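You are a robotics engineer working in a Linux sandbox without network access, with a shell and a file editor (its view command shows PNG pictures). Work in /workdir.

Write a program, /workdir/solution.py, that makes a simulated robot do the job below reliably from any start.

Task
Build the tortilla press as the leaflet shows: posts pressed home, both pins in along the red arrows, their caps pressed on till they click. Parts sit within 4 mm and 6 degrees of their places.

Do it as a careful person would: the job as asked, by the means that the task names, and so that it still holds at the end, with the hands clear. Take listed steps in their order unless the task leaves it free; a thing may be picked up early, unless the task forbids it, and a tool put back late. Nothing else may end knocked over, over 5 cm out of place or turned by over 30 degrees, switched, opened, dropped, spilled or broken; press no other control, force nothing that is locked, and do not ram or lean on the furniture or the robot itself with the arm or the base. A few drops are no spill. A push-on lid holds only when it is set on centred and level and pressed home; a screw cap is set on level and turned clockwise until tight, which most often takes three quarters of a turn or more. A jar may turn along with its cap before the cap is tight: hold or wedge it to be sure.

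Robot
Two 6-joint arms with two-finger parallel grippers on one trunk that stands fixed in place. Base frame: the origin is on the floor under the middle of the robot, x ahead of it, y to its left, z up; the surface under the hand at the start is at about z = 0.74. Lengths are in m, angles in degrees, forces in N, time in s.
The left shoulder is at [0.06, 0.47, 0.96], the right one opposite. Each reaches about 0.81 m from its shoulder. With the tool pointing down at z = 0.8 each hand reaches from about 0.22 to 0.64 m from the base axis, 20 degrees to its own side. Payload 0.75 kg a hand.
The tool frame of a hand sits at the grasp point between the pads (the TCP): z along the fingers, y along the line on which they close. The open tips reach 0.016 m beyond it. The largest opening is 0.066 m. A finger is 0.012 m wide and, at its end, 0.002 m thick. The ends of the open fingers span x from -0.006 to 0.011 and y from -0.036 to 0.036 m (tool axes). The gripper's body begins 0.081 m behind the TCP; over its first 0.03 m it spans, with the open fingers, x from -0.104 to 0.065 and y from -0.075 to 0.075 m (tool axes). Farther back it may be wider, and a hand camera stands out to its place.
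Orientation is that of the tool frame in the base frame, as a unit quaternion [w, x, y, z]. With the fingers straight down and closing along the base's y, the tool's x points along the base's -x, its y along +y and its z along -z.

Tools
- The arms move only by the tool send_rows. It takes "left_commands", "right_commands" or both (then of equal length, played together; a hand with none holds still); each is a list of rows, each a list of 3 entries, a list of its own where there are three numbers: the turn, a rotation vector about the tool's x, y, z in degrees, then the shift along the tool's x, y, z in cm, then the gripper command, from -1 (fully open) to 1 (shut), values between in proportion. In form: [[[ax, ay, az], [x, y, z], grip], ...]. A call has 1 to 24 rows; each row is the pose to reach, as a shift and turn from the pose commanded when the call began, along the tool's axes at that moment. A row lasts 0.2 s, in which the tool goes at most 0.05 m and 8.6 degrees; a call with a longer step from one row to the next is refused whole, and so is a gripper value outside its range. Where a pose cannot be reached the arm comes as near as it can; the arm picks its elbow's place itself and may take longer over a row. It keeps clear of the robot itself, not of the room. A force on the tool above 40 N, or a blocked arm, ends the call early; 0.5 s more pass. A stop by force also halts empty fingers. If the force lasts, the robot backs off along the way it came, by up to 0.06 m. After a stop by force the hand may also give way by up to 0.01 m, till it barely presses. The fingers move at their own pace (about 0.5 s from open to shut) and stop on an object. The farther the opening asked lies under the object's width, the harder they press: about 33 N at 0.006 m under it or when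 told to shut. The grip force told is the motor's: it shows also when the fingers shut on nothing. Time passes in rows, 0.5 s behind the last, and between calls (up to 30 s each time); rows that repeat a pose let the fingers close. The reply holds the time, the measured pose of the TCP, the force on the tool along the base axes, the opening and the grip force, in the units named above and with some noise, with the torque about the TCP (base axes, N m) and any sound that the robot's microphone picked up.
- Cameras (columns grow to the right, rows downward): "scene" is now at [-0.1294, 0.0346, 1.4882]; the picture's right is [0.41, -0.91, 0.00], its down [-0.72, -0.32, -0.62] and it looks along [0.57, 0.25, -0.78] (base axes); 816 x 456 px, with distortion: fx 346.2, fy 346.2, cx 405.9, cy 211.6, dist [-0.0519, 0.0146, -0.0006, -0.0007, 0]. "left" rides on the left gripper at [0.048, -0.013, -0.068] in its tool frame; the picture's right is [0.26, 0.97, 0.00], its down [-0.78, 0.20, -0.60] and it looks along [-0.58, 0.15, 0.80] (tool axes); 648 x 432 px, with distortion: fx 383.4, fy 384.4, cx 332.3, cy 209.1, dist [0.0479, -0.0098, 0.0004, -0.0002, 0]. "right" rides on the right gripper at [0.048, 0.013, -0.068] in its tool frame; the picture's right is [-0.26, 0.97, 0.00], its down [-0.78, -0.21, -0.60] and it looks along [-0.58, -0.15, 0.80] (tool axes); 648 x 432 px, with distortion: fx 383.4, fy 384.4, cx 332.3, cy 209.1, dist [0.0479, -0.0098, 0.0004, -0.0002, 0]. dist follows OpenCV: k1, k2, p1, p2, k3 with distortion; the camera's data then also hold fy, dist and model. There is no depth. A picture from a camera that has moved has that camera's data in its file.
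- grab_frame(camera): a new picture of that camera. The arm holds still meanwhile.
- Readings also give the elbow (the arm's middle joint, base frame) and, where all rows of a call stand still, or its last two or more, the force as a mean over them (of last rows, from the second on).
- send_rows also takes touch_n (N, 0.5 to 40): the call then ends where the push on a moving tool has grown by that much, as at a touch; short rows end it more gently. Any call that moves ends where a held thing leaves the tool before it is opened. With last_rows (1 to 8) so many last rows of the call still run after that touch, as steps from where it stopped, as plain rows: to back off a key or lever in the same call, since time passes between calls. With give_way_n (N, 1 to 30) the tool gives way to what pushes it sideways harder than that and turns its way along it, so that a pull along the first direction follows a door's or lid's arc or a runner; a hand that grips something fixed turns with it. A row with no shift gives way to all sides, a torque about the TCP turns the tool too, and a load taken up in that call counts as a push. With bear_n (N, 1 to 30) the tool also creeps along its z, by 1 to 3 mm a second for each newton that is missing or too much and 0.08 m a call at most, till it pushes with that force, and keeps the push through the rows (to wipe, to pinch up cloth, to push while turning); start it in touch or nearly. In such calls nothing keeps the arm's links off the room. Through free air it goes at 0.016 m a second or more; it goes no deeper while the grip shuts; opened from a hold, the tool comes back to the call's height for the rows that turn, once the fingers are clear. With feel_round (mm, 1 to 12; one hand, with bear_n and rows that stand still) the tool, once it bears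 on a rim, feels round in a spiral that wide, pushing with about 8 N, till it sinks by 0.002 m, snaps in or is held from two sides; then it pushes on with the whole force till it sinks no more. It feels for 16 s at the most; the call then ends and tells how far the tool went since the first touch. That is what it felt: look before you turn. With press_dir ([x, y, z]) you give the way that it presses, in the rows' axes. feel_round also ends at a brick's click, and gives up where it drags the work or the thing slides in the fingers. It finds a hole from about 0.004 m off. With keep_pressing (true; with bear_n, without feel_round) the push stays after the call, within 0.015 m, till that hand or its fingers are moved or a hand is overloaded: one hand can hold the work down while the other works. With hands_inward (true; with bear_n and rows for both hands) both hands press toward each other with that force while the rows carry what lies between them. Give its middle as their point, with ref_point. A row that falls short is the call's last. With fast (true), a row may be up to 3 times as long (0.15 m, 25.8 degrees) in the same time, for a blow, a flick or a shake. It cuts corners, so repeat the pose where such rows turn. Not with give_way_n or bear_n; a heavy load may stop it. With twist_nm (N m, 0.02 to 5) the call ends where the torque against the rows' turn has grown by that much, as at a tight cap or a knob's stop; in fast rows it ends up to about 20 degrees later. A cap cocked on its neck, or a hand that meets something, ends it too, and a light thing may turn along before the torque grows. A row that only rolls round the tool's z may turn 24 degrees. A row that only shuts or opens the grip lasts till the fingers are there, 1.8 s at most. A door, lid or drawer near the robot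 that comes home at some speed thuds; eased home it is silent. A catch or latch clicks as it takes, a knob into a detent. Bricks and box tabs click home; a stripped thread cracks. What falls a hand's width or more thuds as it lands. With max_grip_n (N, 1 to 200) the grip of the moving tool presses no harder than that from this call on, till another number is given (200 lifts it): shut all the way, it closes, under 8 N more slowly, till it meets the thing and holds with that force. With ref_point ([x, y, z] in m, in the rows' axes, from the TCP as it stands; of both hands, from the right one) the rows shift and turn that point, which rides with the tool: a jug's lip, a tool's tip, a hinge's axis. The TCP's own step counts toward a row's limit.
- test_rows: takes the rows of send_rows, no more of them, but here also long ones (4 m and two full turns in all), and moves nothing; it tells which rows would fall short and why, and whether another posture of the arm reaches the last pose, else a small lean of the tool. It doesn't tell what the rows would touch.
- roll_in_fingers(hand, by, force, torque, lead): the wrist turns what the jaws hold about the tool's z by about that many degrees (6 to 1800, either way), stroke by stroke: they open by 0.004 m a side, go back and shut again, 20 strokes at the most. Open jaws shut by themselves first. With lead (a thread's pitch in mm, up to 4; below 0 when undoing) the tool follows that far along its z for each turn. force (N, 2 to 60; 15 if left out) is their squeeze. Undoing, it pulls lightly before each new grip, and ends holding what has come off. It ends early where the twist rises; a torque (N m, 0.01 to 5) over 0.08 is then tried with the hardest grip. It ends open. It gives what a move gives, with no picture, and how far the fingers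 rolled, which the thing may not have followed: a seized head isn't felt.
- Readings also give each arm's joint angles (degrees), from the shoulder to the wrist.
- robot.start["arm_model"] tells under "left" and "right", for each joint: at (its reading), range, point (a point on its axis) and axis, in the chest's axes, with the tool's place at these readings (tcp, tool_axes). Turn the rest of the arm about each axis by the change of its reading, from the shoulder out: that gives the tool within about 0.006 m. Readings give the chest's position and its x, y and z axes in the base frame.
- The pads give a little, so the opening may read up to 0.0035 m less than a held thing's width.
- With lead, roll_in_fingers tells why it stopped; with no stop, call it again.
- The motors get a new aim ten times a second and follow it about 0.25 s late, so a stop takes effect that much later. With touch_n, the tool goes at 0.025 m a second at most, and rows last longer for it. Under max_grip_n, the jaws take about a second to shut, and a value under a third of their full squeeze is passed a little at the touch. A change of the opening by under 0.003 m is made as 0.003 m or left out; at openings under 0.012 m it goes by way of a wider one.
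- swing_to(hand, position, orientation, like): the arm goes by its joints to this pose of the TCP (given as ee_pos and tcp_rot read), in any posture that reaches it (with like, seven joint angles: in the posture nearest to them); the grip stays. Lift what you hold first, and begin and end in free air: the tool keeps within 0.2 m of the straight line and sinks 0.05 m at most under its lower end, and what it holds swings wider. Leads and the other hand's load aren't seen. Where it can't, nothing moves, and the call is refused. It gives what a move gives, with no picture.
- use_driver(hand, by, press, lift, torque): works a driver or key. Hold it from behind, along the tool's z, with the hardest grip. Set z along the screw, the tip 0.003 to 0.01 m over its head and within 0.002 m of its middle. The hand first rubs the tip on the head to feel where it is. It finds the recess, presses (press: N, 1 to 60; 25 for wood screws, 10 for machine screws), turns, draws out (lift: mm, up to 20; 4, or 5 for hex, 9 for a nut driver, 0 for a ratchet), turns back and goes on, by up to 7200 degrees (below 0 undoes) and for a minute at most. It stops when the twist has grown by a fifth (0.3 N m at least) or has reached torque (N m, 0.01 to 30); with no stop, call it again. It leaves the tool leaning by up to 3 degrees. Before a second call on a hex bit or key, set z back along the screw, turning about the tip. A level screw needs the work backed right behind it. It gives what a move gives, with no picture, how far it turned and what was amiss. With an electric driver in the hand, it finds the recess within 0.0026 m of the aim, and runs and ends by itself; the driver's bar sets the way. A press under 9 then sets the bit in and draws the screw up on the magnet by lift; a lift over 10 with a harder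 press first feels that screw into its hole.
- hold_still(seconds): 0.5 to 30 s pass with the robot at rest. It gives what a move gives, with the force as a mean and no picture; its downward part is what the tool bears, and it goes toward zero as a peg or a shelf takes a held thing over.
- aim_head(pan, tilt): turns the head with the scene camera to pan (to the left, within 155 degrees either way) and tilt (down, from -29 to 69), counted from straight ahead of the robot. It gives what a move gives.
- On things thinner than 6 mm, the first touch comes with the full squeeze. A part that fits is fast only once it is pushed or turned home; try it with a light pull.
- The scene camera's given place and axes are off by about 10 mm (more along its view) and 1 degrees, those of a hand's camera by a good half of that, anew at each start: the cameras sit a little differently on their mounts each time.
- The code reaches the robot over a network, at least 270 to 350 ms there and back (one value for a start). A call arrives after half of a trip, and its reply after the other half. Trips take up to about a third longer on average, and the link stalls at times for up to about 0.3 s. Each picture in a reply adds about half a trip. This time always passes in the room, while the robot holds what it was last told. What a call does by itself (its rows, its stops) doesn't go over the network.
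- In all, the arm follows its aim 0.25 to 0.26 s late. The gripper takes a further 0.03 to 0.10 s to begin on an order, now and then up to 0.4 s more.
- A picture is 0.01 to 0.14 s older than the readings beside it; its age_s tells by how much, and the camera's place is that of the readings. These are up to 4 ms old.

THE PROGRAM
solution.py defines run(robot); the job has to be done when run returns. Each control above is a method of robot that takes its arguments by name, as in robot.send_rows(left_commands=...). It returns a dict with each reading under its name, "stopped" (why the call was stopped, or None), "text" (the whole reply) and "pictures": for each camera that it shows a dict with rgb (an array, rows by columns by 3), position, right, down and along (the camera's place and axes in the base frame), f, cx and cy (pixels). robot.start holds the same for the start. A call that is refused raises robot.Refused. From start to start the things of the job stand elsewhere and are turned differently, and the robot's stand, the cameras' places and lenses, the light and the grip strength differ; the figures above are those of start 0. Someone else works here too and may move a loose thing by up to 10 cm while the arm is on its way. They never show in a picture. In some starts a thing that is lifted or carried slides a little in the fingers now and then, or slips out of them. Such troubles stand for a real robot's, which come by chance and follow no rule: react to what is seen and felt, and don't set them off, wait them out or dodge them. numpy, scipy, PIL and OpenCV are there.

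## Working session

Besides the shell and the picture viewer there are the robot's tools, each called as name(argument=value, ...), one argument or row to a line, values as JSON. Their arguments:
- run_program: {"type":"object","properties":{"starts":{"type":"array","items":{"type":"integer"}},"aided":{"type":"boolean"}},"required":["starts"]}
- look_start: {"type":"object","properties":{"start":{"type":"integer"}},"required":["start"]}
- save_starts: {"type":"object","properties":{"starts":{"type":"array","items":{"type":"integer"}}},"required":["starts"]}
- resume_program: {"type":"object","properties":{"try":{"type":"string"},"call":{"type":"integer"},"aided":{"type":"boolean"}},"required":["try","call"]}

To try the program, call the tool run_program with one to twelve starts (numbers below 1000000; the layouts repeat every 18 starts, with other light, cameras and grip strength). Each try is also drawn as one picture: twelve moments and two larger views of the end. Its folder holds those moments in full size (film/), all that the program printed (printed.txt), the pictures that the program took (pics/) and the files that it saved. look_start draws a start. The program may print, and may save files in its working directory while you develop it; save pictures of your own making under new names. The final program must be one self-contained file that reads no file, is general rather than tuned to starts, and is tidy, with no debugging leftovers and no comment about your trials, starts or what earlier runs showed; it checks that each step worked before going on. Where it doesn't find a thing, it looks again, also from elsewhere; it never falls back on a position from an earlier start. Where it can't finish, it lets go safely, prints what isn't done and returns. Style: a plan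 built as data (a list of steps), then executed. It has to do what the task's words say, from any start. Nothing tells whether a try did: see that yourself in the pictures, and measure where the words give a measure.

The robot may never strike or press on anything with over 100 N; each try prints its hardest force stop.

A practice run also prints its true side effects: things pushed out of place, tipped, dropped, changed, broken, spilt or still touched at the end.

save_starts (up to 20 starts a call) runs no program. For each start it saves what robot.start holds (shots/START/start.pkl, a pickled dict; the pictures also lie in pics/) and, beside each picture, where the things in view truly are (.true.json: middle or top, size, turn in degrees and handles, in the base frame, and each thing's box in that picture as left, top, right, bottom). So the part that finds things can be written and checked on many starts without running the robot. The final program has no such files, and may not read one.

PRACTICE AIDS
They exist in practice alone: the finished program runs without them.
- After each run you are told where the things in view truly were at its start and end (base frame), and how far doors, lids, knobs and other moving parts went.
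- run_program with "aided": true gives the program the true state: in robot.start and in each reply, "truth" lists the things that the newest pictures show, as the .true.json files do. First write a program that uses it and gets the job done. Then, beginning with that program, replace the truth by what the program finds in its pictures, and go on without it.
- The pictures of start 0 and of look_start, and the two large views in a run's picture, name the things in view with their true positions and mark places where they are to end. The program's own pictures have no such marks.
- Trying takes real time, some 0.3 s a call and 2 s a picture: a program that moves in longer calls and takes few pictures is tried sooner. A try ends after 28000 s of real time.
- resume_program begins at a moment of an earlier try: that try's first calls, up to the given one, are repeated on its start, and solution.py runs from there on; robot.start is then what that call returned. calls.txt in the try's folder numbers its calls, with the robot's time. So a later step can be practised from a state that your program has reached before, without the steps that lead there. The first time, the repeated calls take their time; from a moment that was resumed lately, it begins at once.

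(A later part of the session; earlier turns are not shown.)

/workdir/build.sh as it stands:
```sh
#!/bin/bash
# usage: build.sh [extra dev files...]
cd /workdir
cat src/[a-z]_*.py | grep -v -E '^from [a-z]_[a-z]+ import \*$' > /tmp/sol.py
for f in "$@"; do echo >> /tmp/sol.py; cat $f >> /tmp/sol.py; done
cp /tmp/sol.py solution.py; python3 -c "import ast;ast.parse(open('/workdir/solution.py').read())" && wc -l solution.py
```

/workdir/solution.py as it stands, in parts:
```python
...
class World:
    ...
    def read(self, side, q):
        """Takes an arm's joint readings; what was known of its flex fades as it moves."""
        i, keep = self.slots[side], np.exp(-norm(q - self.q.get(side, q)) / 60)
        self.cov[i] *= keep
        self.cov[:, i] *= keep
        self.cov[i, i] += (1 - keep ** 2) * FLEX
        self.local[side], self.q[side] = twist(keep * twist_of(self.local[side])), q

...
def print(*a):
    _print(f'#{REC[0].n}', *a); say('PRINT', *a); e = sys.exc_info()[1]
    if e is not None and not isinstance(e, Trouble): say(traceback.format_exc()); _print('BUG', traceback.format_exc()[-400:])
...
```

```bash
cd /workdir && cat src/f_world.py src/g_rig.py
```

```text
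from e_find import *

# ---------------------------------------------------------------- what is where

FLEX = spread(0.8, 0.2)
EDGE_NOISE = spread(0.15, 0.15)


class World:
    """A Kalman filter over the arms' joint errors, the cameras' mounts and the poses of the things.

    Everything is a frame on a parent: the room (None), a hand, the head or another thing.
    A part that sits in a hole or socket has its slack noted: how far it can shift there."""

    def __init__(self):
        self.slots, self.local, self.parent, self.kind, self.slack = {}, {}, {}, {}, {}
        self.cov = np.zeros((0, 0))
        self.q, self.offsets, self.head = {}, {}, np.eye(4)
        for side in SIDES:
            self._slot(side + ' joints', np.diag(np.radians([1.2, 0.8, 0.8, 2.5, 2.5, 2.5]) ** 2))
            self.offsets[side] = np.zeros(6)
            self.put(side, np.eye(4), FLEX)

    def _slot(self, name, cov):
        if name not in self.slots:
            self.slots[name] = slice(len(self.cov), len(self.cov) + 6)
            self.cov = np.pad(self.cov, (0, 6))
        i = self.slots[name]
        self.cov[i], self.cov[:, i] = 0, 0
        self.cov[i, i] = cov

    def put(self, name, T, cov, parent=None, kind=None):
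        self._slot(name, cov)
        self.local[name], self.parent[name] = T, parent
        self.slack.pop(name, None)
        if kind:
            self.kind[name] = kind

    def forget(self, name):
        self.attach(name, None)
        self.kind.pop(name, None)
        self.slack.pop(name, None)

    def riders(self, name):
        return [other for other in self.kind if self.parent[other] == name]

    def reframe(self, name, S):
        """Describes a symmetric thing by another of its equivalent frames."""
        F = np.eye(len(self.cov))
        F[self.slots[name], self.slots[name]] = adjoint(inv(S))
        self.cov, self.local[name] = F @ self.cov @ F.T, self.local[name] @ S

    def shape(self, name):
        return SHAPES[self.kind[name]]

    def whole(self, name, kind):
        """The shape of a thing with all that rides on it."""
        riders = [(self.local[rider], self.shape(rider)) for rider in self.riders(name)]
        return combined([(np.eye(4), SHAPES[kind])] + riders) if riders else SHAPES[kind]

    def read(self, side, q):
        """Takes an arm's joint readings; what was known of its flex fades as it moves."""
        i, keep = self.slots[side], np.exp(-norm(q - self.q.get(side, q)) / 60)
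        self.cov[i] *= keep
        self.cov[:, i] *= keep
        self.cov[i, i] += (1 - keep ** 2) * FLEX
        self.local[side], self.q[side] = twist(keep * twist_of(self.local[side])), q

    def frame(self, name):
        """A frame's pose in the room, and how it depends on the filter's state."""
        J = np.zeros((6, len(self.cov)))
        if name is None or name == 'head':
            return self.head if name else np.eye(4), J
        if name in SIDES:
            q = self.q[name] + self.offsets[name]
            T, J[:, self.slots[name + ' joints']] = tool_at(name, q), jacobian(name, q)
        else:
            T, J = self.frame(self.parent[name])
        J = adjoint(inv(self.local[name])) @ J
        J[:, self.slots[name]] += np.eye(6)
        return T @ self.local[name], J

    def at(self, name, seen_from=None):
        return inv(self.frame(seen_from)[0]) @ self.frame(name)[0]

    def relative(self, name, seen_from):
        (A, Ja), (B, Jb) = self.frame(seen_from), self.frame(name)
        T = inv(A) @ B
        return T, Jb - adjoint(inv(T)) @ Ja

    def doubt(self, name, seen_from=None):
        J = self.relative(name, seen_from)[1]
        return J @ self.cov @ J.T

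    def attach(self, name, parent):
        T, J = self.relative(name, parent)
        F = np.eye(len(self.cov))
        F[self.slots[name]] = J
        self.cov = F @ self.cov @ F.T
        self.local[name], self.parent[name] = T, parent

    def loosen(self, name, cov):
        self.cov[self.slots[name], self.slots[name]] += cov

    def learn(self, name, seen_from, T, info, pull=np.zeros(6), noise=np.zeros((6, 6))):
        """Takes in that a frame lies at T from another, with the given information matrix."""
        expected, J = self.relative(name, seen_from)
        soften = inv(np.eye(6) + info @ noise)
        pull, info = soften @ (info @ twist_of(inv(expected) @ T) + pull), soften @ info
        gain = self.cov @ J.T @ inv(np.eye(6) + info @ J @ self.cov @ J.T)
        step = gain @ pull
        self.cov -= gain @ info @ J @ self.cov
        self.cov = (self.cov + self.cov.T) / 2
        for side in SIDES:
            self.offsets[side] = self.offsets[side] + np.degrees(step[self.slots[side + ' joints']])
        for key in self.local:
            self.local[key] = self.local[key] @ twist(step[self.slots[key]])

    def held(self, side):
        return next(iter(self.riders(side)), None)

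    def joints(self, side):
        return self.q[side] + self.offsets[side]


def level(T, mm, degrees, up_mm=0.0, tilt=0.0, pivot=(0, 0, 0)):
    """Covariance, in its own axes, of a thing at T that may have slid and turned on a level surface."""
    A = adjoint(pose(T[:3, :3].T, pivot))
    return A @ spread(np.array([mm, mm, up_mm]), np.array([tilt, tilt, degrees])) @ A.T
from f_world import *

# ---------------------------------------------------------------- driving the robot

SAG = np.array([0, 3.0, 1.0, 6.5, 3.5, 0])
STICK, STICK_UNDER_LOAD = np.array([[0.15, 0, 0, 0.14, 0.18, 0.28], [0, 2.3, 1.2, 0, 0, 0]])
STIFFNESS = np.radians([140, 210, 260, 75, 110, 13])
RELUCTANCE = np.array([0.05, 0.12, 0.15, 0.04, 0.04, 0.01])
SWEEP = np.radians([0.55, 0.55, 0.4, 0.15, 0.2, 0.1])
RAISE = np.array([0, -14, 0, 0, 0, 0])
PARKED = np.array([0.0, -40, 122, 0, 98, 0])


class Trouble(Exception):
    """A step did not go as planned."""


class NoWay(Trouble):
    """The arm can't make a move; nothing has moved."""


def lag(side, q, way, force=np.zeros(3)):
    """By how many degrees each joint comes to rest beyond its aim, moving that way with a force on the tool."""
    J, R = jacobian(side, q), tool_at(side, q)[:3, :3]
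    lever = -R[2] @ (J[:3] + np.cross(J[3:].T, (-0.015, 0, -0.1)).T)
    return SAG * lever - way * (STICK + STICK_UNDER_LOAD * abs(lever)) + force @ R @ J[:3] / STIFFNESS


def pinned(side, q, T, degrees):
    """Rounded joint readings, made to agree with the tool's pose as it is told."""
    J = jacobian(side, q)
    miss = twist_of(inv(tool_at(side, q)) @ T)
    doubt = np.radians(0.04) ** 2
    return q + np.degrees(doubt * J.T @ np.linalg.solve(doubt * J @ J.T + spread(0.05, degrees), miss))


class Arm:
    def __init__(self):
        self.aim, self.aim_known, self.mount, self.force = None, False, None, np.zeros(3)
        self.grip, self.opening, self.width, self.weight = -1.0, WIDEST, 0.0, 0.0
        self.drift = np.zeros((3, 6))


class Rig:
    """The robot's controls, in terms of where things truly are."""

    def __init__(self, robot):
        self.robot, self.world, self.rng = robot, World(), np.random.default_rng(0)
        self.arms = {side: Arm() for side in SIDES}
        self.fixtures, self.heard = [(np.eye(4), TRUNK)], ''
        self.note(robot.start)
        for side in SIDES:
            self.lose_aim(side)

    def note(self, reply):
        for side, arm in self.arms.items():
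            if side + '_ee_pos' in reply:
                q = np.delete(reply[side + '_joint angles'], 2)
                T = pose(Rotation.from_quat(np.roll(reply[side + '_tcp_rot'], -1)).as_matrix(), reply[side + '_ee_pos'])
                self.world.read(side, pinned(side, q, T, 0.06))
                arm.opening, arm.force = reply[side + '_opening'], np.array(reply[side + '_ft_force'])
        self.heard += str(reply.get('heard') or '')
        return reply

    def call(self, control, **arguments):
        try:
            return self.note(getattr(self.robot, control)(**arguments))
        except self.robot.Refused as refusal:
            raise NoWay(f'the robot refused a move: {refusal}')

    def check_hands(self):
        for side, arm in self.arms.items():
            name = self.world.held(side)
            if name and arm.opening < arm.width - 0.005:
                kind, arm.weight = self.world.kind[name], 0.0
                self.world.forget(name)
                raise Trouble(f'the {kind} slipped out of the {side} hand')

    def lose_aim(self, side):
        """Guesses the motors' aim from the readings, once a move has been cut short."""
        arm = self.arms[side]
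        arm.aim, arm.aim_known = self.aim_for(side, self.world.q[side], np.zeros(6), arm.force + arm.weight * Z), False

    def aim_for(self, side, q, way, force=np.zeros(3)):
        arm = self.arms[side]
        return q - lag(side, q, way, force - arm.weight * Z) - arm.drift[way.astype(int), range(6)]

    def reading_for(self, side, T, near):
        """The joint readings at which the tool truly is at T."""
        world = self.world
        q = joints_near(side, T @ inv(world.local[side]), near + world.offsets[side]) - world.offsets[side]
        if not np.isfinite(q).all():
            raise Trouble('a pose is out of reach')
        return q

    # -- plain moves

    def play(self, aims, **options):
        """Sends the arms through lists of joint aims, all of one length, as rows."""
        aims = {side: np.vstack([self.arms[side].aim, path]) for side, path in aims.items()}
        poses = [tool_at(side, path) for side, path in aims.items()]
        steps = np.max([np.maximum(d / 0.04, a / 7) for d, a in (gap(T[:-1], T[1:]) for T in poses)], 0)
        times = np.concatenate([i + np.arange(1, n + 1) / n for i, n in enumerate(np.floor(steps).astype(int) + 1)])
        for first in range(0, len(times), 24):
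            rows, ends = {}, {}
            for side, path in aims.items():
                arm = self.arms[side]
                q = np.array([np.interp(times[first:first + 24], range(len(path)), joint) for joint in path.T]).T
                rows[side + '_commands'] = [[np.degrees(v[3:]).tolist(), (100 * v[:3]).tolist(), arm.grip]
                                            for v in twist_of(inv(tool_at(side, arm.aim)) @ tool_at(side, q))]
                ends[side] = q[-1]
            reply = self.call('send_rows', **rows, **options)
            reply['stopped'] = reply['stopped'] or ('a row was out of reach' if 'out of reach' in reply['text'] else None)
            for side in aims:
                self.arms[side].aim = ends[side]
                if reply['stopped'] or abs(ends[side] - self.world.q[side]).max() > 30:
                    self.lose_aim(side)
            if reply['stopped']:
                break
        self.check_hands()
        return reply

    def swing(self, side, q):
        aim = self.aim_for(side, q, np.zeros(6))
        T = tool_at(side, aim)
        reply = self.call('swing_to', hand=side, position=T[:3, 3].tolist(), like=np.insert(aim, 2, 0).tolist(),
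                          orientation=np.roll(Rotation.from_matrix(T[:3, :3]).as_quat(), 1).tolist())
        self.arms[side].aim, self.arms[side].aim_known = aim, True
        if reply['stopped']:
            self.lose_aim(side)
        self.check_hands()
        if reply['stopped']:
            raise Trouble(f'the arm was stopped: {reply["stopped"]}')

    def travel(self, side, q):
        """Goes to a posture as swing does, but in rows."""
        start, aim = self.arms[side].aim, self.aim_for(side, q, np.zeros(6))
        tools = tool_at(side, np.linspace(start, aim, 21))
        distance, degrees = gap(tools[:-1], tools[1:])
        step = 0.03 - 0.0035 * self.arms[side].weight
        count = int(max(20 * distance.max() / step, 20 * degrees.max() / 6.8, abs(aim - start).max() / 9)) + 1
        reply = self.play({side: np.vstack([np.linspace(start, aim, count + 1)[1:], aim])})
        if reply['stopped'] or abs(self.world.q[side] - q).max() > 15:
            raise Trouble(f'the arm did not get to its posture: {reply["stopped"]}')

    def set_grip(self, side, opening, squeeze=200):
        arm = self.arms[side]
        arm.grip = float(np.clip(1 - 2 * opening / WIDEST, -1, 1))
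        return self.play({side: [arm.aim] * 3}, max_grip_n=squeeze)

    def follow(self, side, path, free=True, force=np.zeros(3), **options):
        """Moves through joint readings, leading each joint by its friction, and eases off at the end."""
        arm, start = self.arms[side], self.world.q[side]
        steps = np.diff(np.vstack([start, path]), axis=0)
        ways = np.sign(steps) * (abs(steps).sum(0) > 0.06)
        aims = [self.aim_for(side, q, way, force) for q, way in zip(path, ways)]
        reply = self.play({side: aims + aims[-1:] * 2 + [self.aim_for(side, path[-1], np.zeros(6), force)]}, **options)
        if free and reply['stopped']:
            raise Trouble(f'the arm was stopped: {reply["stopped"]}')
        if free:
            way, miss = ways[-1].astype(int), np.clip(self.world.q[side] - path[-1], -0.7, 0.7)
            arm.drift += 0.1 * miss * abs(way)
            arm.drift[way, range(6)] += 0.15 * miss * abs(way)
        return reply

    def line(self, side, T, speed=0.06, via=(), **options):
        """Moves the tool straight to T, or by way of other poses."""
        stops, q, path = [self.world.at(side), *via, T], self.world.q[side], []
        for A, B in zip(stops, stops[1:]):
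            distance, degrees = gap(A, B)
            for P in between(A, B, int(max(distance / (0.2 * speed), degrees / 5)) + 1):
                q = self.reading_for(side, P, q)
                path.append(q)
        return self.follow(side, np.array(path), **options)

    def settle(self, side, T, point=np.zeros(3), loose=np.zeros(3), within=0.0006, tries=5, **options):
        """Nudges the joints until a point that rides with the tool is where it would be with the tool at T.

        An error along the loose direction counts for little."""
        at_point = adjoint(pose(None, -point))
        weights = np.diag([1, 1, 1, 0.04, 0.04, 0.04])
        along = loose @ T[:3, :3]
        weights[:3, :3] -= 0.75 * np.outer(along, along)
        for attempt in range(tries + 1):
            miss = weights @ at_point @ twist_of(inv(self.world.at(side)) @ T)
            if norm(miss) < within or attempt == tries:
                return norm(miss)
            J = weights @ at_point @ jacobian(side, self.world.joints(side))
            step = np.degrees(np.linalg.solve(J.T @ J + np.diag(RELUCTANCE ** 2), J.T @ miss))
            self.follow(side, (self.world.q[side] + step * (abs(step) > 0.06))[None], **options)

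    def push(self, loads, rows=4):
        """Leans on things: each hand aims at a pose and, beyond it, as far as it takes to meet a force."""
        aims = {}
        for side, (T, force) in loads.items():
            aim = self.aim_for(side, self.reading_for(side, T, self.world.q[side]), np.zeros(6), force)
            aims[side] = np.vstack([np.linspace(self.arms[side].aim, aim, rows + 1)[1:], [aim] * 2])
        return self.play(aims)

    def relax(self, *sides):
        """Takes the load off hands where they stand."""
        self.push({side: (self.world.at(side), self.arms[side].weight * Z) for side in sides})

    # -- keeping clear

    def bodies(self, ignore=()):
        """All that is known to stand in the room, as pairs of a pose and a shape."""
        world = self.world
        bodies = [(world.at(name), world.shape(name)) for name in world.kind
                  if name not in ignore and world.parent[name] not in set(ignore) & set(SIDES)]
        for side, arm in self.arms.items():
            if side not in ignore:
                bodies += arm_bodies(side, world.joints(side), arm.opening)
        return bodies + self.fixtures

    def moving(self, side, q):
        """The arm and what it holds, at true joint angles."""
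        bodies = arm_bodies(side, q, self.arms[side].opening)
        held = self.world.held(side)
        return bodies + ([(bodies[0][0] @ self.world.local[held], self.world.shape(held))] if held else [])

    def route(self, side, goal):
        """Waypoints, in true joint angles, from where the arm is to the goal."""
        start, obstacles, held = self.world.joints(side), self.bodies([side]), self.world.held(side)
        ends = clearance(self.moving(side, np.array([start, goal])), obstacles)
        if ends[1] < 0.004:
            raise NoWay('there is no room for the arm where it should go')
        heavy = held and self.world.kind[held] == 'plate'

        def clear(a, b):
            q = np.linspace(a, b, int(norm((b - a) * SWEEP) / 0.012) + 3)
            tool = tool_at(side, q)
            need = np.min([end - 0.002 + 0.15 * norm((q - e) * SWEEP, axis=1) for end, e in zip(ends, (start, goal))], 0)
            if tool[:, 2, 3].min() < min(tool[0, 2, 3], tool[-1, 2, 3]) - 0.03:
                return False
            if heavy and angle((tool @ self.world.local[held])[:, :3, 2], Z).max() > 35:
                return False
            return all((clearance(self.moving(side, q[part]), obstacles) > np.minimum(need[part], 0.025)).all()
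                       for part in (slice(1, None, 5), slice(None)))

        if clear(start, goal):
            return [goal]
        for attempt in range(400):
            share = self.rng.uniform(0.2, 0.8)
            noise = self.rng.standard_normal((2, 6)) * (1, 1, 1, 2, 2, 2) * min(1 + attempt / 6, 30)
            ways = [start + share * (goal - start)] if attempt % 2 == 0 else [start, goal]
            lift = RAISE * self.rng.uniform(0.3, min(0.6 + attempt / 15, 2))
            ways = [np.clip(q + n + lift, LOWEST + 5, HIGHEST - 5) for q, n in zip(ways, noise)]
            stops = [start] + ways + [goal]
            if min(abs(q[4]) for q in ways) < 25:
                continue
            if (clearance(self.moving(side, np.array(ways)), obstacles) > 0.025).all() and all(map(clear, stops, stops[1:])):
                return stops[1:]
        raise NoWay('there is no clear way for the arm')

    def go(self, side, goal):
        """Takes the arm to a posture by a clear way. What it holds is carried in rows."""
        for q in self.route(side, goal):
            q, carrying = q - self.world.offsets[side], self.world.held(side)
            if carrying:
                self.travel(side, q)
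            if not carrying or not self.arms[side].aim_known:
                try:
                    self.swing(side, q)
                except NoWay:
                    self.travel(side, q)

    def park(self, *sides):
        """Takes empty hands out of the way."""
        for side in sides or SIDES:
            if not self.world.held(side) and abs(self.world.joints(side) - PARKED).max() > 8:
                self.go(side, PARKED)
```

```bash
cd /workdir && cat src/i_plan.py
```

```text
from h_look import *

# ---------------------------------------------------------------- choosing grasps and postures

TIP = 0.0158
ROUND_PARTS = ('pin', 'cap')
WEIGHT = {'plate': 5.0, 'lever': 1.0, 'pin': 0.65}


class Place(NamedTuple):
    """Where a part belongs on the base: it goes in along a way, for a stroke, led by a point of its own."""
    kind: str
    goal: np.ndarray
    way: np.ndarray
    stroke: float
    lead: tuple


class Grasps(NamedTuple):
    """Tool poses in a part's frame, with the width between the pads and a cost for each."""
    poses: np.ndarray
    widths: np.ndarray
    costs: np.ndarray

    def only(self, index):
        return Grasps(*(field[np.atleast_1d(index)] for field in self))


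def pinches(point, closing, angles, depth, width, cost=0.0):
    """Grasps about a point, closing along an axis of the part, with the fingertips that far past the point."""
    angles, rolls = grid(angles, [0, 180])
    across = {'x': Rz(-90), 'y': Rz(0), 'z': Rx(90)}[closing]
    poses = pose(None, point) @ across @ Ry(angles) @ Rz(rolls) @ shift(-PAD[0], 0, depth - TIP)
    return Grasps(poses, np.full(len(poses), width), np.full(len(poses), cost))


def joined(*sets):
    return Grasps(*map(np.concatenate, zip(*sets)))


def prods(face, azimuths):
    """Tool poses with the shut fingertips just off a face, whose z points into the part."""
    azimuths, tilts = grid(azimuths, [-30, -15, 0, 15, 30, 45])
    poses = face @ Rz(azimuths) @ shift(z=-0.001 - 0.005 * np.sin(np.radians(abs(tilts)))) @ Ry(tilts) @ shift(-PAD[0], 0, -TIP)
    return Grasps(poses, np.zeros(len(poses)), ((tilts - 10) / 30) ** 2)


def post_grasps(kind, width):
    top, around = POST_HEIGHT[kind], np.arange(0, 360, 15)
    return joined(pinches((0, 0, top - 0.018), 'y', around, 0.006, width),
                  pinches((0, 0, top - 0.028), 'y', around, 0.006, width, 0.2),
                  pinches((0, 0, 0.008), 'y', np.r_[0:121:15, 240:360:15], 0.006, width, 0.2),
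                  pinches((0, 0, top - 0.029), 'x', around, 0.007, 0.02, 0.3))


GRASPS = {
    'short post': post_grasps('short post', 0.036),
    'tall post': post_grasps('tall post', 0.032),
    'plate': pinches((0, 0.006, 0.0305), 'x', np.arange(130, 231, 10), 0.007, 0.036),
    'lever': joined(*[pinches((0, y, 0.011), closing, np.r_[-45:46:15, 135:226:15] + turned, 0.007, width, cost)
                      for y, cost in ((0.117, 0), (0.085, 0.6), (0.149, 0.6))
                      for closing, width, turned in (('x', 0.036, 0), ('z', 0.022, 90))]),
    'pin': joined(pinches((-0.008, 0, 0), 'y', np.arange(90, 181, 15), 0.005, 2 * KNOB),
                  pinches((0.044, 0, 0), 'y', np.arange(135, 226, 15), 0.005, 0.0098)),
    'cap': joined(pinches((0.011, 0, 0), 'y', [165, 180, 195], 0.004, 2 * KNOB),
                  pinches((0.011, 0, 0.002), 'y', [135, 150, 210, 225, 240, 255], 0.0045, 2 * KNOB),
                  pinches((0.013, 0, 0), 'y', [270], 0.005, 2 * KNOB)),
}
PRODS = {'pin': prods(shift(-HEAD) @ Ry(90), [0]), 'cap': prods(shift(CAP) @ Ry(-90), [0]),
         **{kind: prods(shift(z=top) @ Ry(180), np.arange(0, 360, 30)) for kind, top in POST_HEIGHT.items()}}
SPINS = Rx(np.arange(0, 360, 15))
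SAME = {'pin': SPINS, 'cap': SPINS, 'plate': Rx([0]), 'lever': np.array([Rx(0), shift(z=0.022) @ Ry(180)]),
        'short post': Rz([0, 180]), 'tall post': Rz([0, 180])}
OPEN_BY, LET_GO_BY = 0.016, 0.010


def likest(kind, T, model):
    """Of the frames that describe a symmetric part at T, the one nearest to a model."""
    if kind in ROUND_PARTS:
        M = inv(T) @ model
        return T @ Rx(np.degrees(np.arctan2(M[2, 1] - M[1, 2], M[1, 1] + M[2, 2])))
    return min(T @ SAME.get(kind, Rx([0])), key=lambda frame: gap(frame, model)[1])


def nearest_goal(place, T):
    return likest(place.kind, place.goal, T)


def slant(grasps, place):
    """What it costs to push a pin or a cap with the fingers askew to it. A pin goes in by its head, and best in view."""
    if place.kind not in ROUND_PARTS:
        return 0.0
    cost = 1.2 * (1 - grasps.poses[:, :3, 2] @ place.way)
    if place.kind == 'cap':
        return cost
    return np.where(move(grasps.poses, PAD)[:, 0] > 0.005, np.inf, cost + 0.5 * (grasps.poses[:, 0, 0] > 0.3))


def pressing(place, T):
    """What it costs to press a post home with the tool at T: that means aiming lower, and the robot won't aim into its trunk."""
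    if 'post' not in place.kind:
        return 0.0
    lower = shift(z=-np.array([0.02, 0.035, 0.055]))[:, None] @ T.reshape(-1, 4, 4)
    room = clearance([(lower.reshape(-1, 4, 4), hand(0.036))], [(np.eye(4), TRUNK)], False)
    return 2.0 * (room < 0.003).reshape(3, *T.shape[:-2]).sum(0)


def strain(q):
    """How awkward postures are: near a joint's end, stretched out, or with the wrist straight."""
    margin = np.minimum(q - LOWEST, HIGHEST - q)
    cost = 2 * np.sum(np.clip(1 - margin / 16, 0, None) ** 2, -1)
    cost += (np.clip(60 - q[..., 2], 0, None) / 25) ** 2 + (np.clip(28 - abs(q[..., 4]), 0, None) / 14) ** 2
    return np.where((margin > 0.5).all(-1), cost, np.inf)


def pick_stops(T):
    """The tool's way to a grasp at T: hovering, close by, there, shut and lifted."""
    return np.stack([shift(z=0.03) @ T @ shift(z=-0.035), T @ shift(z=-0.022), T, T, shift(z=0.04) @ T])


def place_stops(T, way, stroke):
    """The tool's way to set a part in with the tool at T: hovering, entering, home and drawn back."""
    entering = pose(None, -(stroke + 0.003) * way) @ T
    return np.stack([pose(None, 0.025 * Z - 0.015 * way) @ entering, entering, T, T @ shift(z=-0.03)])


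class Choice(NamedTuple):
    """For each of some grasps: the cost, the first posture, and which of the part's equivalent frames it is meant for."""
    costs: np.ndarray
    postures: np.ndarray
    frames: np.ndarray


class Planner(Looker):
    """Works out how a part gets from where it is into a hand that can set it in its place."""

    def rough(self, side, stops):
        """Cost of paths of tool poses by the arm's postures alone, and those postures, for both bends of the wrist."""
        q = np.stack([joints_for(side, stops, flip) for flip in (1, -1)], 1)
        cost = strain(q - self.world.offsets[side]).max(0) + 0.25 * norm((q[0] - PARKED) * SWEEP, axis=-1)
        return np.where(np.isfinite(cost) & (abs(np.diff(q, axis=0)).max((0, -1), initial=0) < 45), cost, np.inf), q

    def rate(self, side, stops, openings, obstacles, extra=0.0, most=400):
        """Cost of paths of tool poses, all things considered, and the posture at the start of each."""
        costs, q = self.rough(side, stops)
        openings = np.broadcast_to(np.round(openings, 3), stops.shape[:2])
        low = (hand(0.03).skin @ stops[..., 2, :3, None] + stops[..., 2, 3, None, None]).min((0, 2, 3)) < TABLE - 0.003
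        costs = np.where(low, np.inf, costs + extra)
        flips, paths = np.unravel_index(np.argsort(costs, None)[:min(most, np.isfinite(costs).sum())], costs.shape)
        crowding = np.zeros(len(paths))
        for k in reversed(range(len(stops))):
            for opening in np.unique(openings[k, paths]):
                some = np.flatnonzero((openings[k, paths] == opening) & np.isfinite(crowding))
                if len(some):
                    bodies = arm_bodies(side, q[k, flips[some], paths[some]], opening)
                    above = clearance(bodies, [])
                    room = np.minimum(clearance(bodies, obstacles, False) - 0.008 * (k == 0 and len(stops) > 1),
                                      clearance([(bodies[0][0], BULK)], obstacles) - 0.009)
                    crowded = np.where((room < 0.001) | (above < 0.001), np.inf, 1.5 * np.clip(1 - room / 0.012, 0, None) ** 2)
                    crowding[some] = np.maximum(crowding[some], crowded)
        total = np.full(costs.shape, np.inf)
        total[flips, paths] = costs[flips, paths] + crowding
        return total.min(0), q[0, total.argmin(0), range(total.shape[1])]

    def choose(self, side, frames, grasps, stops, openings, obstacles, extra=0.0):
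        """Rates each grasp on each of a part's equivalent frames and keeps the best frame for each."""
        count = len(grasps.poses)
        paths = stops((frames[:, None] @ grasps.poses).reshape(-1, 4, 4))
        costs, q = self.rate(side, paths, np.tile(grasps.widths + np.array(openings)[:, None], len(frames)), obstacles,
                             np.broadcast_to(grasps.costs + extra, (len(frames), count)).ravel())
        best = costs.reshape(-1, count).argmin(0)
        return Choice(costs[best * count + range(count)], q[best * count + range(count)], best)

    def around(self, name):
        """The obstacles to plan with: the arms make way, and the part itself is meant to be touched."""
        return self.bodies([name, *SIDES])

    def picks(self, side, name, grasps, T=None):
        T, kind = self.world.at(name) if T is None else T, KIT[name]
        frames = T @ (SPINS if kind in ROUND_PARTS else Rx([0]))
        if kind in ROUND_PARTS:
            frames = frames @ Rx(-np.degrees(np.arctan2(T[2, 1], T[2, 2])))
        tilt = angle((T @ grasps.poses)[:, :3, 2], -Z) * (kind in ('plate', 'lever'))
        choice = self.choose(side, frames, grasps, pick_stops, [OPEN_BY] * 3 + [0, 0], self.around(name), (tilt / 50) ** 2)
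        return choice._replace(frames=frames[choice.frames])

    def placings(self, side, name, grasps, place):
        base = self.world.at('base')
        way, frames = base[:3, :3] @ place.way, base @ place.goal @ SAME[place.kind]
        if place.kind in ROUND_PARTS:
            frames = pose(None, -0.004 * way) @ frames
        choice = self.choose(side, frames, grasps, lambda T: place_stops(T, way, place.stroke), [0, 0, LET_GO_BY, LET_GO_BY],
                             self.around(name), slant(grasps, place) + pressing(place, frames[:, None] @ grasps.poses))
        return choice._replace(frames=SAME[place.kind][choice.frames])

    def holding(self, side):
        """The grasp that a hand has now, in each of the part's equivalent frames."""
        name = self.world.held(side)
        poses = inv(self.world.local[name] @ (Rx([0]) if KIT[name] in ROUND_PARTS else SAME[KIT[name]]))
        return Grasps(poses, np.full(len(poses), self.arms[side].opening), np.zeros(len(poses)))

    def inside_edge(self, points):
        """How far points lie inside the table's edge."""
        return np.minimum(points[..., :2] - self.table[0], self.table[1] - points[..., :2]).min(-1)

    def free_spots(self, name, rest, keep_off):
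        """Poses in which a part, resting so, could be set down on the table well clear of all else."""
        shape, wanted = self.world.shape(name), 0.014 if name == 'plate' else 0.028
        x, y, yaw = grid(np.arange(0.27, 0.62, 0.04), np.arange(-0.48, 0.49, 0.04), np.arange(0, 360, 30))
        spots = shift(x, y, TABLE) @ Rz(yaw) @ rest
        spots = spots[self.inside_edge(move(spots, shape.points)).min(1) > 0.025]
        spots = spots[self.rng.permutation(len(spots))[:900]]
        return spots[clearance([(spots, shape)], self.around(name) + list(keep_off), False) > wanted]

    def by_table(self, name, starts, ends, keep_off=()):
        """The cheapest way of setting a part down for another grasp: cost, giver, its grasp, the spot and the posture.

        A cap is stood on its mouth if it can be, lest it roll."""
        for rest in RESTS[KIT[name]][1 if KIT[name] == 'cap' else 0::-1]:
            cost, *how = self.by_spots(name, rest, self.free_spots(name, rest, keep_off), starts, ends)
            if how:
                break
        return cost, *how

    def by_spots(self, name, rest, spots, starts, ends):
        grasps = GRASPS[KIT[name]]
        if not len(spots):
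            return (np.inf,)

        def cheapest(side, grasps, costs):
            """For each spot, roughly the least cost over the grasps that keep off the table."""
            above = clearance([(shift(z=TABLE) @ rest @ grasps.poses, hand(0.04))], []) > 0.001
            index = np.flatnonzero(above & np.isfinite(costs))
            index = index[np.argsort(costs[index])[:24]]
            T = (spots[:, None] @ grasps.poses[index]).reshape(1, -1, 4, 4)
            return (self.rough(side, T)[0].min(0).reshape(len(spots), -1) + costs[index]).min(1, initial=np.inf)

        giving = np.array([cheapest(side, *start) for side, start in starts.items()])
        total = giving.min(0) + np.min([cheapest(side, grasps, costs) for side, costs in ends.items()], 0)
        best = (np.inf,)
        for tried, i in enumerate(np.argsort(total + 0.3 * self.rng.random(len(spots)))[:40]):
            if total[i] < best[0] - 0.3 and (tried < 8 or best[0] > 6):
                giver = list(starts)[giving[:, i].argmin()]
                held, costs = starts[giver]
                down = self.setting_down(giver, name, held, spots[i], costs)
                up = min((self.picks(side, name, grasps, spots[i]).costs + after).min() for side, after in ends.items())
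                k = down.costs.argmin()
                if down.costs[k] + up < best[0]:
                    best = (down.costs[k] + up, giver, k, spots[i], down.postures[k])
        return best

    def setting_down(self, side, name, grasps, spot, extra=0.0):
        return self.choose(side, spot[None], grasps, lambda T: place_stops(T, -Z, 0.005), [0, 0, LET_GO_BY, LET_GO_BY],
                           self.around(name), extra)

    def by_air(self, name, giver, held, costs, after):
        """The cheapest way of passing a part to the other hand: cost, the giver's grasp and posture, the taker's."""
        kind, taker, rng, count = KIT[name], OTHER[giver], self.rng, 250
        grasps, obstacles = GRASPS[kind], self.around(name)
        wanted = np.flatnonzero(np.isfinite(after))
        wanted = wanted[np.argsort(after[wanted])[:24]]
        spin, wanted = grid(np.arange(0, 360, 30) if kind in ROUND_PARTS else [0], wanted)
        taking = Rx(spin) @ grasps.poses[wanted]
        where = shift(rng.uniform(0.33, 0.45, count), rng.uniform(-0.12, 0.12, count), rng.uniform(0.87, 0.94, count))
        tools = where @ Rz(SIDES[giver] * rng.uniform(20, 130, count)) @ Ry(rng.uniform(80, 180, count)) @ Rz(rng.uniform(0, 360, count))
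        giving, giver_q = self.rate(giver, np.stack([tools, tools @ shift(z=-0.05)]), 0.05, obstacles, most=2 * count)
        usable, best, rated = np.flatnonzero(np.isfinite(giving)), (np.inf,), 0
        for g in np.argsort(costs)[:40]:
            if not costs[g] < best[0] or not len(wanted) or not len(usable) or rated > 7:
                break
            own, room = hand(held.widths[g] + LET_GO_BY), np.zeros(len(taking))
            for width in np.unique(grasps.widths[wanted]):
                some = grasps.widths[wanted] == width
                room[some] = np.min([clearance([(taking[some] @ shift(z=-back), hand(width + OPEN_BY))],
                                               [(held.poses[g] @ shift(z=-away), own)], False)
                                     for back, away in ((0, 0), (0.012, 0), (0.03, 0), (0, 0.015))], 0)
            fits = np.flatnonzero(room > 0.0025)
            parts = tools[usable] @ inv(held.poses[g])
            T = (parts[:, None] @ taking[fits]).reshape(-1, 4, 4)
            extra = (giving[usable, None] + after[wanted[fits]] + 2 * np.clip(1 - room[fits] / 0.02, 0, None) ** 2).ravel()
            if not len(T):
                continue
            rated += 1
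            total, q = self.rate(taker, np.stack([T @ shift(z=-0.06), T]), 0.05, obstacles, extra + costs[g], 40)
            for i in np.argsort(total)[:min(12, np.isfinite(total).sum())]:
                a, t = usable[i // len(fits)], fits[i % len(fits)]
                arms = clearance(arm_bodies(taker, q[i][None], 0.05), arm_bodies(giver, giver_q[a], 0.05), False)[0]
                carried = clearance([(parts[[i // len(fits)]], SHAPES[kind])], obstacles)[0]
                if arms > 0.02 and carried > 0.025:
                    if total[i] < best[0]:
                        best = (total[i], g, giver_q[a], Rx(spin[t]), grasps.only(wanted[t]), q[i])
                    break
        return best
```

```bash
cd /workdir && ./build.sh && for n in 110 120 130; do awk -v n=$n 'length>n' solution.py | wc -l; done; python3 -c "import pyflakes" 2>&1; python3 -c "import black" 2>&1; python3 -c "import pycodestyle" 2>&1; python3 - <<'E'
import ast,re,collections
src=open('/workdir/solution.py').read();t=ast.parse(src)
words=collections.Counter(re.findall(r'[A-Za-z_]\w*',src))
for n in ast.walk(t):
    if isinstance(n,(ast.FunctionDef,ast.ClassDef)) and words[n.name]<2: print('unused def',n.name)
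for n in t.body:
    if isinstance(n,ast.Assign):
        for m in ast.walk(n.targets[0]):
            if isinstance(m,ast.Name) and words[m.id]<2: print('unused const',m.id)
for f in ast.walk(t):
    if isinstance(f,ast.FunctionDef):
        st=collections.Counter();ld=collections.Counter()
        for m in ast.walk(f):
            if isinstance(m,ast.Name): (st if isinstance(m.ctx,ast.Store) else ld)[m.id]+=1
        for a in f.args.args: st[a.arg]+=1
        u=[k for k in st if not ld[k] and k not in('_','self')]
        if u: print('unused local',f.name,u)
attrs=collections.Counter();al=collections.Counter()
for m in ast.walk(t):
    if isinstance(m,ast.Attribute): (attrs if isinstance(m.ctx,ast.Store) else al)[m.attr]+=1
print('attrs never read',[a for a in attrs if not al[a]])
print('no doc',[n.name for n in ast.walk(t) if isinstance(n,(ast.FunctionDef,ast.ClassDef)) and not ast.get_docstring(n) and n.end_lineno-n.lineno>9])
E
```

```text
2683 solution.py
173
75
20
Traceback (most recent call last):
  File "<string>", line 1, in <module>
    import pyflakes
ModuleNotFoundError: No module named 'pyflakes'
Traceback (most recent call last):
  File "<string>", line 1, in <module>
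    import black
ModuleNotFoundError: No module named 'black'
Traceback (most recent call last):
  File "<string>", line 1, in <module>
    import pycodestyle
ModuleNotFoundError: No module named 'pycodestyle'
unused def rays
unused local sightings ['score']
unused local change_grasp ['side']
attrs never read ['edges', 'good']
no doc ['loft', 'done', '__init__', '__init__', '__init__', 'swing', 'by_spots', 'set_down', 'pass_over', 'set_aside', 'slide_base', 'centre_base', 'line_up', 'doubt']
```

```bash
cd /workdir && cat dev/dry.py dev/final.py dev/ed.py; awk 'length>120 {print FILENAME": "FNR": "length}' src/*.py | cut -d: -f1 | sort | uniq -c
```

```text
# dry run: ideal arms, ideal sight; tests the planning on the layouts
import pickle,json,numpy as np,sys,os,glob,types,subprocess,cv2
def load(tag):
    os.makedirs(f'/tmp/dry/{tag}',exist_ok=True);os.chdir(f'/tmp/dry/{tag}')
    src=''.join(l for f in sorted(glob.glob('/workdir/src/[a-z]_*.py')) for l in open(f) if not (l.startswith('from ') and l.rstrip().endswith('import *')))
    src+='\n'+open('/workdir/dev/devrt.py').read();open('sol.py','w').write(src)
    sys.path.insert(0,os.getcwd());import sol;return sol
class Refused(Exception): pass
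def tpose(S,x):
    n=x['name'];c=np.array(x['centre']);y=x['yaw'];pose,Rz,Ry,shift=S.pose,S.Rz,S.Ry,S.shift
    if 'base' in n or 'rest' in n: return pose(None,[c[0],c[1],.74])@Rz(y)
    if 'plate' in n: return pose(None,[c[0],c[1],.74])@Rz(y)@shift(y=-.021)
    if 'lever' in n: return pose(None,[c[0],c[1],.74])@Rz(y)@shift(y=-.1275)
    if 'post' in n: return pose(None,[c[0],c[1],.75])@Rz(y)@Ry(-90)@shift(z=-(x['size'][2]/2-.02))
class Fake:
    Refused=Refused
    def __init__(s,S,n):
        s.S=S;s.start=pickle.load(open(f'/workdir/shots/{n}/start.pkl','rb'))
        s.q={h:np.delete(s.start[h+'_joint angles'],2) for h in S.SIDES};s.op={h:.066 for h in S.SIDES};s.t=0;s.block={h:0 for h in S.SIDES}
    def reply(s):
        S=s.S;r=dict(stopped=None,text='',time=round(s.t,1),pictures={})
        for h in S.SIDES:
            T=S.tool_at(h,s.q[h]);r.update({h+'_ee_pos':T[:3,3],h+'_tcp_rot':np.roll(S.Rotation.from_matrix(T[:3,:3]).as_quat(),1),h+'_joint angles':np.insert(s.q[h],2,0),h+'_opening':round(s.op[h],4),h+'_finger_force':0,h+'_ft_force':[0,0,0],h+'_ft_torque':[0,0,0]})
        return r
    def send_rows(s,**k):
        S=s.S
        for h in S.SIDES:
            T=S.tool_at(h,s.q[h]);rows=k.get(h+'_commands',[]);assert len(rows)<=24;L=T
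            for a,p,g in rows:
                P=T@S.twist(np.r_[np.array(p)/100,np.radians(a)]);d,e=S.gap(L,P);L=P;assert d<=.05 and e<=8.6,(d,e)
                c=S.joints_near(h,P,s.q[h]);assert np.isfinite(c).all()
                if ((c<S.LOWEST-1)|(c>S.HIGHEST+1)).any(): S.say('LIMIT',h,c.round())
                s.q[h]=c;o=(1-g)/2*.066
                if o>s.block[h]+.002: s.block[h]=0
                s.op[h]=max(o,s.block[h]);s.t+=.2
        s.t+=.85;return s.reply()
    def swing_to(s,hand,position,orientation,like): s.q[hand]=np.delete(like,2);s.t+=2.5;return s.reply()
    def hold_still(s,seconds): s.t+=seconds;return s.reply()
    def aim_head(s,pan,tilt): s.t+=1;return s.reply()
    def grab_frame(s,camera): s.t+=.6;s.pics+=1;return dict(pictures={},text='')
    pics=0
def setup(S,n):
    fake=Fake(S,n%18);B=S.Builder;S.lag=lambda *a,**k:np.zeros(6)
    d=glob.glob(f'/workdir/runs/00[78]_start{n%18+18}')[0]
    def snap(self,camera):
        self.call('grab_frame',camera=camera);return types.SimpleNamespace(camera=camera+' camera',fits={})
    def spot(self,p,name,stays=False): p.fits[name]=types.SimpleNamespace(share=1,seen=100);return True
    def survey(self):
        self.park();w=self.world
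        dd=json.load(open(d+'/pics/005_scene.json'));dd['rgb']=cv2.imread(d+'/pics/005_scene.png')[:,:,::-1].copy();p=S.Picture(dd);w.head=p.told;self.map_room(p)
        things={(x['name'],tuple(x['centre'])):x for x in pickle.load(open(d+'/truth.pkl','rb'))}
        for c in ('scene','left','right'):
            for x in json.load(open(f'/workdir/shots/{n%18}/pics/000_{c}.true.json'))['things']:
                same=[y for y in things.values() if y['name']==x['name']]
                if len(same)<1+('post' in x['name']) and all(np.linalg.norm(np.subtract(y['centre'],x['centre']))>.01 for y in same): things[(x['name'],tuple(x['centre']))]=x
        count={}
        for x in things.values():
            k=S.kind_of(x['name'])
            if k and k not in('pin','cap'):
                count[k]=count.get(k,0)+1;T=tpose(S,x);w.put(k+(f' {count[k]}' if 'post' in k else ''),T,S.level(T,1,1),None,k)
        for name,(k,T) in S.ON_REST.items(): w.put(name,T,S.spread(1,1),'rest',k)
        miss=[k for k in S.KIT if k not in w.kind]
        if miss: S.print('missing',miss)
    close=B.close_on
    def close_on(self,side,name,grasp,*a,**k):
        grip=self.set_grip
        def g(sd,o,**k):
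            if o==0: fake.block[sd]=grasp.widths[0]-.001
            return grip(sd,o,**k)
        self.set_grip=g
        try: return close(self,side,name,grasp,*a,**k)
        finally: del self.set_grip
    push=B.push
    def push_(self,loads,*a): self.heard+="snap";return push(self,loads,*a)
    B.snap,B.spot,B.survey,B.close_on,B.push=snap,spot,survey,close_on,push_
    S.keep=lambda b,i:pickle.dump((i,0,{k:v for k,v in b.__dict__.items() if k!='robot'}),open(f'dry{i:02d}.pkl','wb'))
    return fake
def reload(n,i):
    S=load(f'{n}x');fake=setup(S,n);_,_,d=pickle.load(open(f'/tmp/dry/{n}/dry{i:02d}.pkl','rb'))
    b=S.Builder.__new__(S.Builder);b.__dict__.update(d);b.robot=S.Rec(fake);fake.q=dict(b.world.q);return S,b
if __name__=='__main__':
    if len(sys.argv)>2 or sys.argv[1]=='all':
        from concurrent.futures import ThreadPoolExecutor
        def job(n): print(subprocess.run([sys.executable,__file__,str(n)],capture_output=True,text=True,env=dict(os.environ,OMP_NUM_THREADS='1',OPENBLAS_NUM_THREADS='1')).stdout.strip(),flush=True)
        list(ThreadPoolExecutor(2).map(job,range(18) if sys.argv[1]=='all' else sys.argv[1:]))
    else:
        n=int(sys.argv[1]);S=load(n);fake=setup(S,n);S.TRIES=2;out=[];S._print=lambda *a,**k:print(*a,**k) if k else out.append(' '.join(map(str,a)))
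        S.run(fake);t=open('log.txt').read();b=S.REC[0].b
        print(n,f't={fake.t:.0f} calls={S.REC[0].n} pics={fake.pics}',t.split()[-1],'base',S.mm(b.world.at('base'))[[0,1,5]].round(),*[f'{k}={t.count(v)}' for k,v in dict(slide='close_on left base',slide_r='close_on right base',down='> set_down',air='> pass_over',drag='> draw_in',blind='take_view False',limit='LIMIT').items() if t.count(v)],'|',' | '.join(o[:110] if not 'Traceback' in o and 'File' not in o else o for o in out))
def real(run,i):
    f=glob.glob(f'/workdir/runs/{run}/state{i:02d}_*.pkl')[0];n=int(run.split('start')[1])
    S=load(f'{n}r');fake=setup(S,n)
    b,_=S.restore(S.Rec(fake),dict(state=pickle.load(open(f,'rb')),start=fake.start));fake.q=dict(b.world.q)
    for s,a in b.arms.items(): a.aim=b.world.q[s].copy();a.drift*=0;fake.op[s]=a.opening
    return S,b
# pin and cap offsets along the base's x through the truth in the log
import pickle,glob,sys,numpy as np,re
for d in sorted(glob.glob(f'runs/{sys.argv[1]}*')):
    L=pickle.load(open(d+'/log.pkl','rb'))
    marks=[(int(m[1]),int(m[2])) for m in re.finditer(r'#(\d+)\s+======== (\d+)',open(d+'/log.txt').read())]
    print(d[-7:]); last={}
    for i,(n,k,r) in enumerate(L):
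        if n=='grab_frame' and isinstance(r,dict) and r.get('truth'):
            T=r['truth']; b=[x for x in T if 'base' in x['name']]
            if not b: continue
            b=b[0]; c=np.array(b['centre']); a=np.radians(b['yaw_deg'] if 'yaw_deg' in b else b.get('turn',b.get('yaw',0)))
            R=np.array([[np.cos(a),np.sin(a),0],[-np.sin(a),np.cos(a),0],[0,0,1]])
            step=max([s for m,s in marks if m<=i],default=0)
            for x in T:
                if x['name'] in('steel pin','red cap'):
                    p=R@(np.array(x['centre'])-c)*1e3
                    if abs(abs(p[1])-112)<4 and p[2]>40 and abs(p[0])<60: last[(step,x['name'][-3:],int(np.sign(p[1])))]=p
    print('   ',' '.join(f'{s}{n}{"+-"[y<0]}:{p[0]:.1f}' for (s,n,y),p in sorted(last.items())))
if len(sys.argv)>2: print(T[0],T[3])
def sub(f,a,b,n=1):
    p='/workdir/src/'+f;s=open(p).read();assert s.count(a)>=1,(f,a);assert n==0 or s.count(a)==n,(f,a,s.count(a));open(p,'w').write(s.replace(a,b))
def cut(f,a,z,b):
    """replace from a up to (not including) z"""
    p='/workdir/src/'+f;s=open(p).read();assert s.count(a)==1,(f,a,s.count(a));i=s.index(a);j=s.index(z,i+len(a)) if z else len(s);open(p,'w').write(s[:i]+b+s[j:])
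      2 src/b_shapes.py
      3 src/c_arms.py
      5 src/d_see.py
      5 src/e_find.py
      3 src/g_rig.py
     11 src/h_look.py
      9 src/i_plan.py
     19 src/j_handle.py
     18 src/k_build.py
```

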